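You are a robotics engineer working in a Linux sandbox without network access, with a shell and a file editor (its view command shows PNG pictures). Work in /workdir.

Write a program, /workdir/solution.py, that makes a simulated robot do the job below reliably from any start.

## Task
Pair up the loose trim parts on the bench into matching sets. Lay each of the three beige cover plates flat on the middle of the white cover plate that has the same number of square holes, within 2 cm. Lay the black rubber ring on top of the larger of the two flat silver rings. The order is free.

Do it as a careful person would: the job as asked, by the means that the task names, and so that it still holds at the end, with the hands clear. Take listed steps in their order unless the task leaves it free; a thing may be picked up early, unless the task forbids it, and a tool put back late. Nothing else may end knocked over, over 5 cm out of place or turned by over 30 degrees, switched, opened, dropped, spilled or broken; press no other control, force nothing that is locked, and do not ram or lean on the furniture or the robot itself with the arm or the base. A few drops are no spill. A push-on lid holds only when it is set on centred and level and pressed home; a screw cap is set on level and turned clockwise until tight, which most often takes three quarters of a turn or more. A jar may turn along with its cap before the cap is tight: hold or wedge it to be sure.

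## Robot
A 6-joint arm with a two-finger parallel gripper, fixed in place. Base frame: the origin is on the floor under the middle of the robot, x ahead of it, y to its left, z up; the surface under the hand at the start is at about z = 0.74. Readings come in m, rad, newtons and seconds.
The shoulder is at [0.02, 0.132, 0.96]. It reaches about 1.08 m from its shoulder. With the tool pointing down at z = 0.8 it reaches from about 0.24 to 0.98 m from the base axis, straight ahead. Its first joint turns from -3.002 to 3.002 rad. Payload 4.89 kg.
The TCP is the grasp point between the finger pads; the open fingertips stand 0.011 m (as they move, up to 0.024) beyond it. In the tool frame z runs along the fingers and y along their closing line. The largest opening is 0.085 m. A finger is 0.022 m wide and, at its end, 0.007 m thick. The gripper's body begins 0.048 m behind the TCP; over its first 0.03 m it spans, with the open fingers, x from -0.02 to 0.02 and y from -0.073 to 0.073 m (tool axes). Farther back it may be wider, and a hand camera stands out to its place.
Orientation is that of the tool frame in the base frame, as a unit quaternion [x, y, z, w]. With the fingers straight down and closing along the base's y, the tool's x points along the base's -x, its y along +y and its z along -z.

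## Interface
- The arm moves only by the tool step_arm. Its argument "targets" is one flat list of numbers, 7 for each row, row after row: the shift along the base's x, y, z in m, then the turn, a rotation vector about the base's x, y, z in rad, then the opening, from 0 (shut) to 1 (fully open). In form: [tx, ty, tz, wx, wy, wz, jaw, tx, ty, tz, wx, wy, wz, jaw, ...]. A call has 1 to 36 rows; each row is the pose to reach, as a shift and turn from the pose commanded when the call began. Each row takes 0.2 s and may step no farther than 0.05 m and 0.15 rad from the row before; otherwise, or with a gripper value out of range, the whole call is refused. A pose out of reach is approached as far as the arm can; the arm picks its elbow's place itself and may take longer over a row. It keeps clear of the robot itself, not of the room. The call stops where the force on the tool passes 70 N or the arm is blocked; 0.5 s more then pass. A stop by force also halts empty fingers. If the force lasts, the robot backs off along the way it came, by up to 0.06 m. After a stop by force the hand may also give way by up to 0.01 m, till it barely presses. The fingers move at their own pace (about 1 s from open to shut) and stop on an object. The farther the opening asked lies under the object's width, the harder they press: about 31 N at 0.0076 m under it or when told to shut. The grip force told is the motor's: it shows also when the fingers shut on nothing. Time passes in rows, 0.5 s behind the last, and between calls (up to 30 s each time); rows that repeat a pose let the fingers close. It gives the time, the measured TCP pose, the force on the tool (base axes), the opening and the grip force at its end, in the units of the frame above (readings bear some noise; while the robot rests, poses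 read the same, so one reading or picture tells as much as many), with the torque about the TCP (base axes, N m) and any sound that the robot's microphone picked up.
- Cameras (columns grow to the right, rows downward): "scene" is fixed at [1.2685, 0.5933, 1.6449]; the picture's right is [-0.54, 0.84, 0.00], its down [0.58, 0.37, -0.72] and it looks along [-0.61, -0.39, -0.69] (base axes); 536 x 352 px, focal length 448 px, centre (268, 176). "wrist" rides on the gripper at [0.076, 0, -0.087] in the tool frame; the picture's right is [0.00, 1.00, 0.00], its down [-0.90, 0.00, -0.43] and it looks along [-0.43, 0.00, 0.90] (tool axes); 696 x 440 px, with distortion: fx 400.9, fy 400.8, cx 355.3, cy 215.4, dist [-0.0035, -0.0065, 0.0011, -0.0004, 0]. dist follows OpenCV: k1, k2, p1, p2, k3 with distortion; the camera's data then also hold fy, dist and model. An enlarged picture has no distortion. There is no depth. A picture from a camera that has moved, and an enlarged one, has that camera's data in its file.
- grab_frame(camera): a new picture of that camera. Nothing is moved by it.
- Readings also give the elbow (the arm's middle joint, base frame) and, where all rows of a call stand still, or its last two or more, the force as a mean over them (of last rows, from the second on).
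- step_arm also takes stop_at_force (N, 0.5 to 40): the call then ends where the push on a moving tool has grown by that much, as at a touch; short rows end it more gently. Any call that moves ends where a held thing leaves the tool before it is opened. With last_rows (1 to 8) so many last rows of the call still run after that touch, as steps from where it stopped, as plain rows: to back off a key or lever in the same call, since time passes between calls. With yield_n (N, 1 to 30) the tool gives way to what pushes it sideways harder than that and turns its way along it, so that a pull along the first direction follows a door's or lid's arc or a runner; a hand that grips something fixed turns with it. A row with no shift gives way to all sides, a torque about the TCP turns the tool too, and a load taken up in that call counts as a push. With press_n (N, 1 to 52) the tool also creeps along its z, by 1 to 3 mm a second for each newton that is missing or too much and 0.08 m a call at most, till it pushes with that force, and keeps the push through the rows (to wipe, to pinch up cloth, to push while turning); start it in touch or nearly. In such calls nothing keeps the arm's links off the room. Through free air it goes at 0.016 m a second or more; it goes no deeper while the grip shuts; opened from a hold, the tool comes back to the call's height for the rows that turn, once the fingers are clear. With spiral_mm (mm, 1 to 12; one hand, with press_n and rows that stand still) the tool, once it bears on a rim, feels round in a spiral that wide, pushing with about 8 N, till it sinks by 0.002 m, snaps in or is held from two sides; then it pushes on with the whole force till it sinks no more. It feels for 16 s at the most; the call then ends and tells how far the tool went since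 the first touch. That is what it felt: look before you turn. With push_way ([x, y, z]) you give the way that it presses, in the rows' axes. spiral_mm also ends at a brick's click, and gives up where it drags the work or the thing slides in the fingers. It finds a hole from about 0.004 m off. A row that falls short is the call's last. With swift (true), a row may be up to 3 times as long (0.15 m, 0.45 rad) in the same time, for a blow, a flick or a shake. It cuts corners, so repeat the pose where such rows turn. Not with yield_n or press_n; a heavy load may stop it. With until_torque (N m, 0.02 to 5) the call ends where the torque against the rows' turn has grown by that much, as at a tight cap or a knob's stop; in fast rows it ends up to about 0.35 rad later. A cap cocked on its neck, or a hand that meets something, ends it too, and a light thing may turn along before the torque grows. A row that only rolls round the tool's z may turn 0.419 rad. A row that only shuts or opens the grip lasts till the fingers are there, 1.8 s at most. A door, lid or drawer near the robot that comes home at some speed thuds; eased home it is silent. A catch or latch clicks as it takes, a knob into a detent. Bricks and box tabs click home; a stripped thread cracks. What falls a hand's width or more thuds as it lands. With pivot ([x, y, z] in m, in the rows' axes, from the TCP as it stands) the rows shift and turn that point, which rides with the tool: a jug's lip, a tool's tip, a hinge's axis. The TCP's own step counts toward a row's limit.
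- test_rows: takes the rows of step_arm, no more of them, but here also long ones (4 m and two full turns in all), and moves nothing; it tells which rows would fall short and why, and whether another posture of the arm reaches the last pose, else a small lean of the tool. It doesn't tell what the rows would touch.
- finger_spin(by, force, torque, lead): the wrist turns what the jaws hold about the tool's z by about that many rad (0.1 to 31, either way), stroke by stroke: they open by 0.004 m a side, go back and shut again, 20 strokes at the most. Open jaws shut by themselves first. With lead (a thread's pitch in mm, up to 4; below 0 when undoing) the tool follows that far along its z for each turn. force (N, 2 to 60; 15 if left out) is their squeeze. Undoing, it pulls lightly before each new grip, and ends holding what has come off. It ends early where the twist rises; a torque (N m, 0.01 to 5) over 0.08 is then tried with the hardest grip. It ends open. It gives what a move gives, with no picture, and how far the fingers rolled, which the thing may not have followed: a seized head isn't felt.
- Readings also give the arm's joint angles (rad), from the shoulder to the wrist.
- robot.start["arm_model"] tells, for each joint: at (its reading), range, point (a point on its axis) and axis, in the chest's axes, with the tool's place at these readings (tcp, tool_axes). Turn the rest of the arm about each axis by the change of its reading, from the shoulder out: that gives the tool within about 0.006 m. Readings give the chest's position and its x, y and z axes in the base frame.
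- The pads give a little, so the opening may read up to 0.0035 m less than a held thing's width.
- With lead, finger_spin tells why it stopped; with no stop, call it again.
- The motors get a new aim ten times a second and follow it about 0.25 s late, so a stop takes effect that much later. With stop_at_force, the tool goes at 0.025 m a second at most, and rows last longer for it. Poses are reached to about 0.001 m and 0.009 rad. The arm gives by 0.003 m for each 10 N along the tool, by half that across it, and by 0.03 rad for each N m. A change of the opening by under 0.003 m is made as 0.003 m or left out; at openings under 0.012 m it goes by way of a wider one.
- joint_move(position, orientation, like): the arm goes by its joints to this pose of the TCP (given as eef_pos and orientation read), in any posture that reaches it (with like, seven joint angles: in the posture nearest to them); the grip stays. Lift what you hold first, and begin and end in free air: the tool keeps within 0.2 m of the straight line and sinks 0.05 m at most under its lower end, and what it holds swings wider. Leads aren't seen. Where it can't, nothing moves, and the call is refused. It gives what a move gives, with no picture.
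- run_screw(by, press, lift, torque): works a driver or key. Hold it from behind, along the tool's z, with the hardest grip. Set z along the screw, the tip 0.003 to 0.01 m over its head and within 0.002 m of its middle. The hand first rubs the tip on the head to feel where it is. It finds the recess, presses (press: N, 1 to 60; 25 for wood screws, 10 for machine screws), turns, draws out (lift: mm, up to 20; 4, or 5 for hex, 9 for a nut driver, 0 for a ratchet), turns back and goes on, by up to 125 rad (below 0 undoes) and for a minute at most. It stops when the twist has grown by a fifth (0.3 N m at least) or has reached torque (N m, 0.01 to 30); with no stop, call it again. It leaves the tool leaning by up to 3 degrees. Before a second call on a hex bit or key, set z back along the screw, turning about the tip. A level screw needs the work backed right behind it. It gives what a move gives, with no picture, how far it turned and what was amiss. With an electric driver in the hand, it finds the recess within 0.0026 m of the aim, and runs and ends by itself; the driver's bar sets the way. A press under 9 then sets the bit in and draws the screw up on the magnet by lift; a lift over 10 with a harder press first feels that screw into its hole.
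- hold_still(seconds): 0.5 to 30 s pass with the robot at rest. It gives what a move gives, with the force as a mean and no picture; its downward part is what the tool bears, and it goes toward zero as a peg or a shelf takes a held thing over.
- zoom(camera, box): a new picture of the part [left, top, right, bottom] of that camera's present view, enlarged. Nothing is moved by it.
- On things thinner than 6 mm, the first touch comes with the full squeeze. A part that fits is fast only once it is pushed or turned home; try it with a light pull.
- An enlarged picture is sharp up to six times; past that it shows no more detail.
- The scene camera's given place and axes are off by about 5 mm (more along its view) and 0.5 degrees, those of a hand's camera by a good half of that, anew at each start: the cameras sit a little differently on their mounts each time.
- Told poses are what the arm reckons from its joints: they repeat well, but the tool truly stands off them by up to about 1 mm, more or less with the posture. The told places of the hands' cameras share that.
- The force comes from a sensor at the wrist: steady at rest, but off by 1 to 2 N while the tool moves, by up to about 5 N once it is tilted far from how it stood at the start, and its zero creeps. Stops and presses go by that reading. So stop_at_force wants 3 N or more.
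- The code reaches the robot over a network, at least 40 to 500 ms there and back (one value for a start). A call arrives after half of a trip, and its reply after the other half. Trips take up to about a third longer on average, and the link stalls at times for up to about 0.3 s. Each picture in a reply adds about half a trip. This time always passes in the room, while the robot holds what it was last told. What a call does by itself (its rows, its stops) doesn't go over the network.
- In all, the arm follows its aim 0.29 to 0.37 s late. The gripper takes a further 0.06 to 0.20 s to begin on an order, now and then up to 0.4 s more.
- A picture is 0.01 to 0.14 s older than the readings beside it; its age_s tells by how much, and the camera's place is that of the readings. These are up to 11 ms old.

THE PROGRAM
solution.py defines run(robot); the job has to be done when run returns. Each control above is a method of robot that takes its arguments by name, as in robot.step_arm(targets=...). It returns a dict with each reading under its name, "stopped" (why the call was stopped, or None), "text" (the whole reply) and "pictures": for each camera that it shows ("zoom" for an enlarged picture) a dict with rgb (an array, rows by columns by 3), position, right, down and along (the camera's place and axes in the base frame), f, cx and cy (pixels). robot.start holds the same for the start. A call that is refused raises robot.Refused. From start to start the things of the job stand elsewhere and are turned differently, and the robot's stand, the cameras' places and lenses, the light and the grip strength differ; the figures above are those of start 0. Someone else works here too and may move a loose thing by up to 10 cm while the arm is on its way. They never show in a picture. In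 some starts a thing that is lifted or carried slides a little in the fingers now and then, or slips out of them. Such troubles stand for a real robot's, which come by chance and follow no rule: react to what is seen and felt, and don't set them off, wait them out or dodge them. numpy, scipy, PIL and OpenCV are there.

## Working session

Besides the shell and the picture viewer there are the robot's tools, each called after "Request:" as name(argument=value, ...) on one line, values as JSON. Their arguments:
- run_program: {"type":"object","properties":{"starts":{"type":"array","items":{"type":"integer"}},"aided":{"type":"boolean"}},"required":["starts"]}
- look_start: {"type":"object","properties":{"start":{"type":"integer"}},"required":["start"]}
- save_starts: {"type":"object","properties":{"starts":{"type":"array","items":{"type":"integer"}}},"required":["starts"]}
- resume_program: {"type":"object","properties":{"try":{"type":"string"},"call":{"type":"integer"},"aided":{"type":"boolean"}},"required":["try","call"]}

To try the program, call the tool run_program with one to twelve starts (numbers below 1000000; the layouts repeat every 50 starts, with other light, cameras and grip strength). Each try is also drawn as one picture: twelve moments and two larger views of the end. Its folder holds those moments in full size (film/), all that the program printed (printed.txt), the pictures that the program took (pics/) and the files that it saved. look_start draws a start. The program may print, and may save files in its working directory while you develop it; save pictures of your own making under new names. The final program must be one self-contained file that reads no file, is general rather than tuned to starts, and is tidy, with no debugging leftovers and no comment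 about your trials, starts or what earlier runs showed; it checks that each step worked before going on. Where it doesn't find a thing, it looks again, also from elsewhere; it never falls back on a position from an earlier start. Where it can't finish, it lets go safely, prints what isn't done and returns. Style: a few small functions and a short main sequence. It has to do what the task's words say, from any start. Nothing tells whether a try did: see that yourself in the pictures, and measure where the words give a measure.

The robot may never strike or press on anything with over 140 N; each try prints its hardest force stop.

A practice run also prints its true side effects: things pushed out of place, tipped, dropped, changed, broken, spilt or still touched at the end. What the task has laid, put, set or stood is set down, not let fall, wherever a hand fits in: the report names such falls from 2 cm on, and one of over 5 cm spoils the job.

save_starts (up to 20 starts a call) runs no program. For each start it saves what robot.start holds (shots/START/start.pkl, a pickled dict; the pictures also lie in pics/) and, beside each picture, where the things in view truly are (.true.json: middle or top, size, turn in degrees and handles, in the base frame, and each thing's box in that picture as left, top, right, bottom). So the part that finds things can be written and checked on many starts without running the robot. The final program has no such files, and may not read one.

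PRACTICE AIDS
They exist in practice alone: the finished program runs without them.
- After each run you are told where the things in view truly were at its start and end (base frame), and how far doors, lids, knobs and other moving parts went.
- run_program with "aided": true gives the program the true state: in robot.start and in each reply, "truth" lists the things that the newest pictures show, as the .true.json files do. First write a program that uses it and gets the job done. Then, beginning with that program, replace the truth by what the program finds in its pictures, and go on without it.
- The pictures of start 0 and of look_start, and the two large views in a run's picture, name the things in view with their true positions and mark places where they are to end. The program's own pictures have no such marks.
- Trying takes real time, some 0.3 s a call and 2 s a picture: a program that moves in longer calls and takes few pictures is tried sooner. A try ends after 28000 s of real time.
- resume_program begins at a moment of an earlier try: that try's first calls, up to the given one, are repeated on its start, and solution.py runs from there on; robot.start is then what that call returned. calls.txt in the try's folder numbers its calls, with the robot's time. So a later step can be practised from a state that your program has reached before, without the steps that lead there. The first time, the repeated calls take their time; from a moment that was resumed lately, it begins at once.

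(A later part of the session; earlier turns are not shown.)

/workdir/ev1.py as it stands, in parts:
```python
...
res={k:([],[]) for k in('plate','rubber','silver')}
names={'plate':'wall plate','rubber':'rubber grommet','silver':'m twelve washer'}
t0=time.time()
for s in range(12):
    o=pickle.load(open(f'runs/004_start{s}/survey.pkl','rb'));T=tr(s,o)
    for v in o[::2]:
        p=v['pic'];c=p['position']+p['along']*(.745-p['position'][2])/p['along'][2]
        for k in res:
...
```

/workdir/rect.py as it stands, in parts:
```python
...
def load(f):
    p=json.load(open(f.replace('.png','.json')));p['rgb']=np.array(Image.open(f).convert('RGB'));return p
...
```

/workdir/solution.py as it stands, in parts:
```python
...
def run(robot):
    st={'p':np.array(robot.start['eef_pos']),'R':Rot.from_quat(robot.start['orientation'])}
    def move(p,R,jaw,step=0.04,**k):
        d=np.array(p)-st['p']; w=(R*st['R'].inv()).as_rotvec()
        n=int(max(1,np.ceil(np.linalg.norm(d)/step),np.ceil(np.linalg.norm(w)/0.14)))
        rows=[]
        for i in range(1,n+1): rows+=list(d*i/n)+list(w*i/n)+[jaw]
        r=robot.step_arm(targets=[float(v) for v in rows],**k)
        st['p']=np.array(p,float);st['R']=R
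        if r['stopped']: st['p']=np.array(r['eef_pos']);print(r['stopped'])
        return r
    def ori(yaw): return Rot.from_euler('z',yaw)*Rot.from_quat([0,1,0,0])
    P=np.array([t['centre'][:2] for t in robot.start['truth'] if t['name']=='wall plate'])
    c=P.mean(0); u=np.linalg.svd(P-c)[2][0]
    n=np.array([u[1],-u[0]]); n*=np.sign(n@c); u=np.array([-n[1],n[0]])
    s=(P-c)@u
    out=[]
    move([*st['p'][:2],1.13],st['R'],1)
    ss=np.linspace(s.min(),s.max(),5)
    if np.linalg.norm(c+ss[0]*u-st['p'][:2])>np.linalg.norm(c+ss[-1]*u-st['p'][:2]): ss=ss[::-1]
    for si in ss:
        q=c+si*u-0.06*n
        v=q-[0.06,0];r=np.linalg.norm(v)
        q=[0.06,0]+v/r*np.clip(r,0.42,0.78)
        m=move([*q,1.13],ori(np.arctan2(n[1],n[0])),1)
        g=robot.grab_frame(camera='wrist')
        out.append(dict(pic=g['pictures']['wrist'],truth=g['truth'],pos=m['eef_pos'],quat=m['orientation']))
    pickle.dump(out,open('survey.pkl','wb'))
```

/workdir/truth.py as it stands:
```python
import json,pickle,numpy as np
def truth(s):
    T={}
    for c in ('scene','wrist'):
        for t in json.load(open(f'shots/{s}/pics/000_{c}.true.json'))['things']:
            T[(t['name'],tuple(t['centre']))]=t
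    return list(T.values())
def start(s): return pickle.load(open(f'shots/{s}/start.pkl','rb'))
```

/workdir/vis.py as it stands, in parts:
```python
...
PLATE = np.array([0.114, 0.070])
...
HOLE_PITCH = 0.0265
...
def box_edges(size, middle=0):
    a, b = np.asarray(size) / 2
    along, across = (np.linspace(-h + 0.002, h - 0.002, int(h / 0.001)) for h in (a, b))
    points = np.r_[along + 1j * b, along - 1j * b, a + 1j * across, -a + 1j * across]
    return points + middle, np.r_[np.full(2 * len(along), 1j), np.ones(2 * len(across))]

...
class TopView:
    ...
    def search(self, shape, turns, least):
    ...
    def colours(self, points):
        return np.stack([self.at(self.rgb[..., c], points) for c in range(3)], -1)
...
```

View /tmp/a.png

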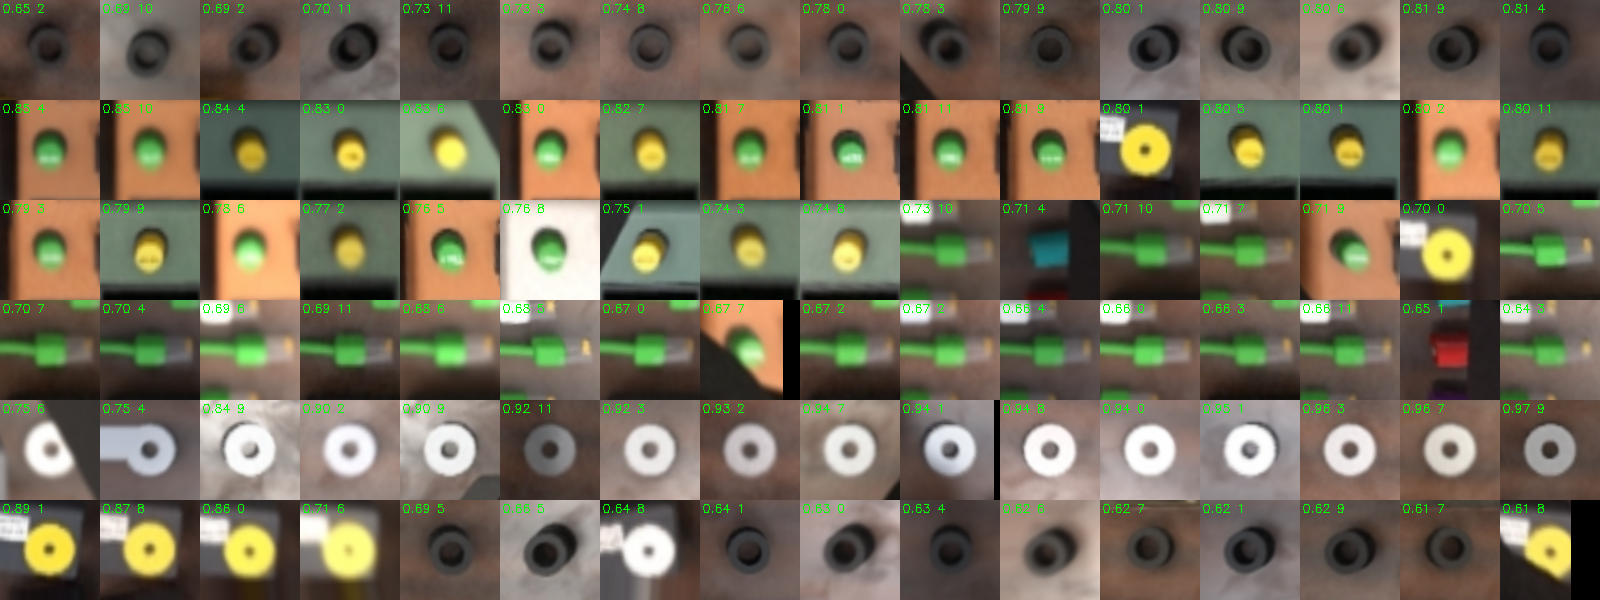

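```bash
cd /workdir; cat > ev3.py <<'E'
exec(open('ev1.py').read().split('res={')[0])
np.set_printoptions(precision=2,suppress=True,linewidth=200)
def grid(a,b,n=5): return (np.linspace(-a,a,n)[:,None]+1j*np.linspace(-b,b,n)).ravel()
def platef(tv,pl,tu):
    sp=np.exp(1j*tu)
    face=tv.colours(pl+sp*np.r_[grid(.048,.007)+.021j,grid(.048,.007)-.021j]);m=np.median(face,0)
    con=np.array([np.linalg.norm(np.median(tv.colours(pl+sp*(grid(.002,.004)+k*HOLE_PITCH/2)),0)-m) for k in range(-2,3)])
    best=max(((con[np.array(p,bool)].min()/(con[~np.array(p,bool)].max()+5),n+1) for n,p in enumerate(([0,0,1,0,0],[0,1,0,1,0],[1,0,1,0,1]))))
    y=np.percentile(np.log((face[:,0]+20)/(face[:,2]+20)),75)
    return best,y,m
for s in range(36):
    d=start(s);pics=[d['pictures']['scene']]
    T=[t for t in truth(s) if t['name']=='wall plate']
    if s<12: pics+=[v['pic'] for v in pickle.load(open(f'runs/004_start{s}/survey.pkl','rb'))]
    S=[];Y={0:[],1:[]};F=[];sc_=[]
    for i,p in enumerate(pics):
        c=p['position']+p['along']*(.745-p['position'][2])/p['along'][2]
        tv=TopView(p,c[0]+1j*c[1],.5,.745,.002) if i else TopView(p,0,1.15,.745,.003)
        for pl,tu,sc in tv.search(box_edges(PLATE),np.radians(np.arange(0,180,6)),.5):
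            t=min(T,key=lambda t:abs(t['centre'][0]+1j*t['centre'][1]-pl));e=abs(t['centre'][0]+1j*t['centre'][1]-pl)
            b,y,m=platef(tv,pl,tu)
            if e<.04:
                beige=int(t['yaw'] in(0,10,-10) and T.index(t)%2==0)
                if i==0: sc_.append((beige,b[1],round(float(b[0]),1),round(float(y),2),int(e*1000)))
                else: Y[beige].append(y);S.append(b[0])
            else: F.append(b[0])
    print(s,*sorted(sc_),'F %.1f'%max(F+[0]))
    if s<12: print('    wrist white %.2f..%.2f beige %.2f..%.2f'%(min(Y[0]),max(Y[0]),min(Y[1]),max(Y[1])),np.sort(S)[:5])
E
python3 ev3.py
```

```text
0 (0, 1, 35.0, -0.01, 5) (0, 2, 9.1, -0.01, 3) (0, 3, 6.3, -0.0, 2) (1, 1, 16.3, 0.18, 4) (1, 2, 4.1, 0.26, 5) (1, 3, 26.9, 0.22, 4) F 5.3
    wrist white 0.00..0.00 beige 0.21..0.27 [12.4  12.52 16.22 25.23 30.2 ]
1 (0, 1, 17.6, -0.05, 13) (0, 2, 20.7, -0.04, 12) (0, 3, 24.4, -0.04, 11) (1, 1, 22.1, 0.21, 11) (1, 2, 7.4, 0.17, 11) (1, 3, 21.0, 0.21, 12) F 5.9
    wrist white -0.01..0.00 beige 0.17..0.23 [18.41 18.94 21.17 24.75 26.34]
2 (0, 1, 42.5, -0.01, 9) (0, 2, 12.1, 0.03, 7) (0, 3, 7.1, 0.05, 6) (1, 1, 3.5, 0.39, 7) (1, 2, 1.1, 0.38, 4) (1, 3, 7.0, 0.29, 8) F 4.6
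    wrist white -0.05..0.00 beige 0.15..0.33 [ 9.31 10.92 16.13 19.61 21.64]
3 (0, 1, 17.6, 0.01, 10) (0, 2, 5.3, 0.01, 9) (0, 3, 14.7, 0.0, 7) (1, 1, 9.2, 0.22, 6) (1, 2, 28.1, 0.18, 7) (1, 3, 4.3, 0.31, 7) F 8.0
    wrist white 0.00..0.02 beige 0.12..0.24 [17.29 19.34 21.54 25.58 28.65]
4 (0, 1, 10.7, -0.0, 11) (0, 2, 5.4, -0.03, 11) (0, 3, 12.9, -0.02, 9) (1, 1, 10.9, 0.2, 10) (1, 2, 11.1, 0.18, 10) (1, 3, 21.4, 0.2, 10) F 5.2
    wrist white -0.03..-0.02 beige 0.20..0.25 [14.66 16.63 20.39 21.64 25.12]
5 (0, 1, 43.1, 0.0, 17) (0, 2, 11.7, 0.06, 23) (0, 3, 4.0, 0.05, 30) (1, 1, 13.7, 0.35, 25) (1, 2, 7.1, 0.33, 34) (1, 3, 10.0, 0.33, 21) F 2.5
    wrist white 0.00..0.00 beige 0.13..0.25 [15.15 17.72 17.96 19.37 25.43]
6 (0, 1, 22.1, 0.04, 17) (0, 2, 20.8, 0.04, 13) (0, 3, 10.0, 0.04, 10) (1, 1, 15.5, 0.26, 9) (1, 2, 11.6, 0.28, 8) (1, 3, 15.2, 0.27, 15) F 8.6
    wrist white 0.00..0.02 beige 0.08..0.36 [11.3  18.02 21.84 25.18 26.16]
7 (0, 1, 24.9, 0.04, 13) (0, 2, 27.3, 0.06, 18) (0, 3, 20.0, 0.09, 23) (1, 1, 21.2, 0.35, 18) (1, 2, 18.0, 0.37, 28) (1, 3, 16.5, 0.44, 15) F 4.9
    wrist white 0.00..0.01 beige 0.27..0.35 [24.15 28.18 28.95 29.05 29.13]
8 (0, 1, 5.9, 0.0, 4) (0, 2, 14.4, 0.0, 4) (0, 3, 14.3, 0.0, 2) (1, 1, 11.2, 0.19, 3) (1, 2, 0.1, 0.16, 29) (1, 2, 24.2, 0.16, 2) (1, 3, 4.0, 0.21, 5) F 2.7
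    wrist white 0.00..0.04 beige 0.10..0.28 [ 3.57  7.47 16.81 22.18 23.82]
9 (0, 1, 38.8, 0.05, 6) (0, 2, 7.0, 0.08, 6) (0, 3, 8.2, 0.06, 9) (1, 1, 25.0, 0.33, 8) (1, 2, 9.0, 0.34, 10) (1, 3, 24.8, 0.36, 6) F 4.2
    wrist white 0.00..0.04 beige 0.27..0.31 [ 8.05 12.54 13.87 24.02 24.36]
10 (0, 1, 40.9, 0.06, 4) (0, 2, 4.1, 0.06, 6) (0, 3, 19.5, 0.06, 7) (1, 1, 6.0, 0.33, 7) (1, 2, 5.5, 0.33, 12) (1, 3, 14.2, 0.3, 4) F 7.8
    wrist white 0.02..0.04 beige 0.21..0.31 [13.28 18.53 19.01 22.   22.39]
11 (0, 1, 11.0, 0.0, 16) (0, 2, 10.7, 0.01, 14) (0, 3, 11.9, 0.0, 15) (1, 1, 16.3, 0.29, 14) (1, 2, 30.1, 0.27, 14) (1, 3, 10.7, 0.24, 15) F 2.2
    wrist white 0.00..0.04 beige 0.26..0.32 [0.01 0.02 0.92 0.95 0.98]
12 (0, 1, 11.9, 0.0, 6) (0, 2, 11.4, 0.0, 5) (0, 3, 0.1, 0.01, 27) (0, 3, 30.3, 0.0, 1) (1, 1, 39.0, 0.26, 2) (1, 2, 12.7, 0.29, 0) (1, 3, 8.6, 0.29, 6) F 0.5
13 (0, 1, 44.0, 0.0, 3) (0, 2, 14.6, 0.0, 2) (0, 3, 15.0, 0.0, 5) (1, 1, 12.8, 0.25, 2) (1, 2, 2.5, 0.27, 7) (1, 3, 6.1, 0.3, 2) F 1.4
14 (0, 1, 14.7, 0.1, 14) (0, 2, 16.8, 0.14, 10) (0, 3, 14.1, 0.22, 10) (1, 1, 27.2, 0.52, 10) (1, 2, 14.5, 0.5, 9) (1, 3, 8.0, 0.5, 13) F 3.2
15 (0, 1, 44.1, 0.04, 9) (0, 2, 8.5, 0.07, 15) (0, 3, 3.2, 0.04, 16) (1, 1, 15.3, 0.31, 13) (1, 2, 0.0, 0.33, 11) (1, 2, 0.1, 0.31, 17) (1, 2, 2.3, 0.31, 22) (1, 3, 17.4, 0.29, 9) F 1.3
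16 (0, 1, 5.0, 0.03, 12) (0, 2, 28.2, 0.04, 9) (0, 3, 8.4, 0.02, 4) (1, 1, 27.6, 0.3, 4) (1, 2, 27.2, 0.31, 0) (1, 3, 14.0, 0.31, 9) F 2.0
17 (0, 1, 34.3, 0.02, 5) (0, 2, 6.5, 0.05, 9) (0, 3, 21.9, 0.0, 9) (1, 1, 14.2, 0.33, 7) (1, 2, 18.9, 0.26, 10) (1, 3, 13.5, 0.29, 5) F 2.9
18 (0, 1, 8.2, 0.03, 18) (0, 2, 4.6, 0.07, 25) (0, 3, 9.4, 0.01, 26) (1, 1, 10.6, 0.32, 23) (1, 3, 19.8, 0.35, 22) F 10.1
19 (0, 1, 46.0, 0.0, 13) (0, 2, 27.5, 0.0, 13) (0, 3, 15.0, 0.0, 17) (1, 1, 24.3, 0.23, 14) (1, 2, 9.5, 0.27, 17) (1, 3, 24.3, 0.27, 11) F 1.1
20 (0, 1, 9.6, 0.33, 5) (0, 1, 52.3, 0.0, 2) (0, 2, 0.1, 0.37, 22) (0, 2, 1.3, 0.35, 14) (0, 2, 13.0, 0.02, 5) (0, 3, 8.8, 0.35, 4) (0, 3, 10.9, 0.02, 8) F 1.1
21 (0, 1, 19.3, 0.02, 9) (0, 2, 12.1, 0.03, 8) (0, 3, 18.5, 0.01, 8) (1, 1, 24.0, 0.29, 8) (1, 2, 10.7, 0.27, 8) (1, 3, 25.5, 0.31, 8) F 1.1
22 (0, 1, 13.2, 0.0, 9) (0, 2, 15.1, 0.0, 11) (0, 3, 37.0, 0.0, 11) (1, 1, 29.8, 0.24, 12) (1, 2, 18.4, 0.23, 14) (1, 3, 11.5, 0.18, 9) F 0.6
23 (0, 1, 7.7, 0.07, 15) (0, 2, 12.7, 0.1, 8) (0, 3, 7.5, 0.08, 5) (1, 1, 16.7, 0.38, 5) (1, 2, 11.0, 0.38, 4) (1, 3, 4.8, 0.38, 10) F 2.9
24 (0, 1, 45.3, 0.03, 10) (0, 2, 10.0, 0.07, 8) (0, 3, 8.8, 0.04, 10) (1, 1, 7.2, 0.35, 9) (1, 2, 2.2, 0.34, 11) (1, 3, 11.2, 0.33, 10) F 1.2
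25 (0, 1, 14.3, 0.0, 21) (0, 2, 11.4, 0.11, 15) (0, 3, 28.4, 0.1, 15) (1, 1, 16.3, 0.37, 13) (1, 2, 4.4, 0.35, 15) (1, 3, 8.7, 0.22, 19) F 2.7
26 (0, 1, 16.4, 0.01, 1) (0, 2, 13.3, 0.0, 3) (0, 3, 14.5, 0.0, 1) (1, 1, 6.3, 0.18, 3) (1, 2, 23.8, 0.25, 0) (1, 3, 1.7, 0.22, 4) F 0.8
27 (0, 1, 34.8, 0.0, 5) (0, 2, 0.9, 0.0, 20) (0, 2, 16.6, 0.0, 6) (0, 3, 33.1, 0.0, 7) (1, 1, 1.0, 0.13, 19) (1, 1, 17.2, 0.18, 7) (1, 2, 25.1, 0.12, 7) (1, 3, 11.6, 0.27, 6) F 3.6
28 (0, 1, 16.6, 0.04, 16) (0, 2, 36.2, 0.05, 16) (0, 3, 5.0, 0.05, 18) (0, 3, 5.2, 0.05, 18) (1, 1, 30.8, 0.32, 17) (1, 2, 20.9, 0.32, 18) (1, 3, 18.0, 0.32, 17) F 0.8
29 (0, 1, 53.1, 0.02, 6) (0, 2, 37.6, 0.04, 6) (0, 3, 19.9, 0.11, 7) (1, 1, 9.6, 0.38, 9) (1, 2, 3.9, 0.39, 12) (1, 3, 20.1, 0.35, 5) F 1.2
30 (0, 1, 24.5, 0.01, 6) (0, 2, 4.2, 0.01, 13) (0, 3, 14.9, 0.01, 11) (1, 1, 34.2, 0.19, 12) (1, 2, 9.4, 0.22, 15) (1, 3, 10.4, 0.13, 10) F 1.0
31 (0, 1, 14.9, 0.1, 5) (0, 2, 4.6, 0.09, 5) (0, 3, 21.6, 0.08, 5) (1, 1, 31.8, 0.39, 5) (1, 2, 15.9, 0.35, 5) (1, 3, 14.7, 0.42, 5) F 1.1
32 (0, 1, 21.6, 0.0, 7) (0, 2, 9.1, 0.0, 11) (0, 3, 10.5, 0.0, 22) (1, 1, 12.5, 0.28, 17) (1, 2, 2.6, 0.24, 25) (1, 3, 22.4, 0.18, 10) F 1.2
33 (0, 1, 9.3, 0.04, 11) (0, 2, 10.3, 0.03, 8) (0, 3, 10.8, 0.03, 7) (1, 1, 13.4, 0.31, 8) (1, 2, 24.0, 0.31, 6) (1, 3, 11.8, 0.31, 9) F 4.2
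34 (0, 1, 39.1, 0.11, 6) (0, 2, 8.6, 0.12, 7) (0, 3, 6.1, 0.09, 7) (1, 1, 16.1, 0.36, 6) (1, 2, 7.5, 0.38, 7) (1, 3, 19.9, 0.41, 6) F 1.2
35 (0, 1, 21.3, 0.09, 9) (0, 2, 6.8, 0.09, 11) (0, 3, 3.1, 0.08, 17) (1, 1, 26.9, 0.34, 13) (1, 2, 7.7, 0.37, 20) (1, 3, 0.1, 0.38, 17) (1, 3, 11.1, 0.38, 6) F 1.3
```

```bash
cd /workdir; cat > clear.py <<'E'
import numpy as np
from truth import *
OFF={0:(0,0),1:(.05,.05),2:(.05,-.05),3:(.05,.05),4:(.05,0),5:(.05,0),6:(-.25,.25),7:(.05,.1),8:(0,.1),9:(.05,.1),10:(.1,0),11:(.05,.05),12:(.05,.1),13:(.05,0),14:(.05,.05),15:(.1,.1),16:(.05,.05),17:(.1,.05),18:(.05,0),19:(.05,.05),21:(.1,.1),22:(0,.05),23:(0,.1),24:(.1,0),25:(0,.15),26:(.1,.15),27:(.05,.1),28:(.05,.05),29:(.1,-.05),30:(.05,.05),31:(.1,.05),32:(0,0),33:(.05,0),34:(.05,.05),35:(0,.05)}
def seg(a,b,n=12): return np.linspace(a,b,n)
def links(p,z,h,lean):
    d=np.array([np.cos(h),np.sin(h),0]);Z=np.array([0,0,1.]);y=np.cross(Z,d)
    tz=d*np.sin(lean)-Z*np.cos(lean);tx=np.cross(y,tz);T=np.array([p.real,p.imag,z]);W=T-.242*tz
    rel=W[0]-.06+1j*W[1];pan=np.angle(rel)-np.arcsin(.134/abs(rel));u=np.array([np.cos(pan),np.sin(pan),0]);n=np.cross(Z,u)
    a5=np.cross(tz,n);a5/=np.linalg.norm(a5);W1=W-.1*a5
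    reach=np.hypot((W1-[.06,0,0])@u,W1[2]-.96)
    return reach,[(seg(T-.08*tz,W-.02*tz),.044),(seg(W,W1-.02*a5),.044),(seg(W1,W1-.15*n),.044),(seg(T-.087*tz,T-.087*tz+.076*tx),.022),(seg(T-.06*tz+.055*y,T-.06*tz-.055*y),.022)]
def clearance(L,o):
    H=seg(np.array([.985+o[0],.09+o[1],.963]),np.array([1.2+o[0],.09+o[1],.97]),30)
    return min(np.linalg.norm(P[:,None]-H,axis=2).min()-r-.014 for P,r in L)
if __name__=='__main__':
  rng=np.random.default_rng(0)
  for lean in(15,20,25,30):
   for mode in('pan','normal'):
    res=[];mv=[]
    for s,o in OFF.items():
        T={t['name']:t['centre'][0]+1j*t['centre'][1] for t in truth(s)}
        def run(a,b):
            hd=lambda p:np.angle(p-.06)-.15 if mode=='pan' else 0
            L=np.radians(lean)
            return min([clearance(links(p,.765,hd(p),L)[1],o) for p in(a,b)]+[clearance(links(p,.815,hd(p),L)[1],o) for p in np.linspace(a,b,10)])
        a,b=T['rubber grommet'],T['m twelve washer'];res.append((round(run(a,b),3),s))
        for k in range(10):
            d=rng.uniform(.03,.1)*np.exp(1j*rng.uniform(0,6.3));q=(a if k%2 else b)+d-o[0]-1j*o[1]
            if q.real>.97 and -.03<q.imag<.21 or q.real>1.05: continue
            mv.append(run(a+d,b) if k%2 else run(a,b+d))
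    print(lean,mode,[(float(a),b) for a,b in sorted(res)[:4]],'moved: <0',np.mean(np.array(mv)<0).round(3),'<1cm',np.mean(np.array(mv)<.01).round(3))
E
python3 clear.py
```

```text
15 pan [(-0.008, 6), (0.026, 34), (0.03, 35), (0.036, 33)] moved: <0 0.02 <1cm 0.026
15 normal [(-0.016, 6), (0.027, 34), (0.03, 35), (0.036, 33)] moved: <0 0.015 <1cm 0.024
20 pan [(0.008, 6), (0.037, 34), (0.041, 35), (0.047, 33)] moved: <0 0.0 <1cm 0.018
20 normal [(-0.004, 6), (0.037, 34), (0.041, 35), (0.047, 33)] moved: <0 0.015 <1cm 0.02
25 pan [(0.027, 6), (0.047, 34), (0.051, 35), (0.056, 33)] moved: <0 0.0 <1cm 0.0
25 normal [(0.011, 6), (0.047, 34), (0.051, 35), (0.057, 33)] moved: <0 0.0 <1cm 0.003
30 pan [(0.04, 6), (0.057, 34), (0.061, 35), (0.066, 33)] moved: <0 0.0 <1cm 0.0
30 normal [(0.022, 6), (0.057, 34), (0.061, 35), (0.066, 33)] moved: <0 0.0 <1cm 0.003
```

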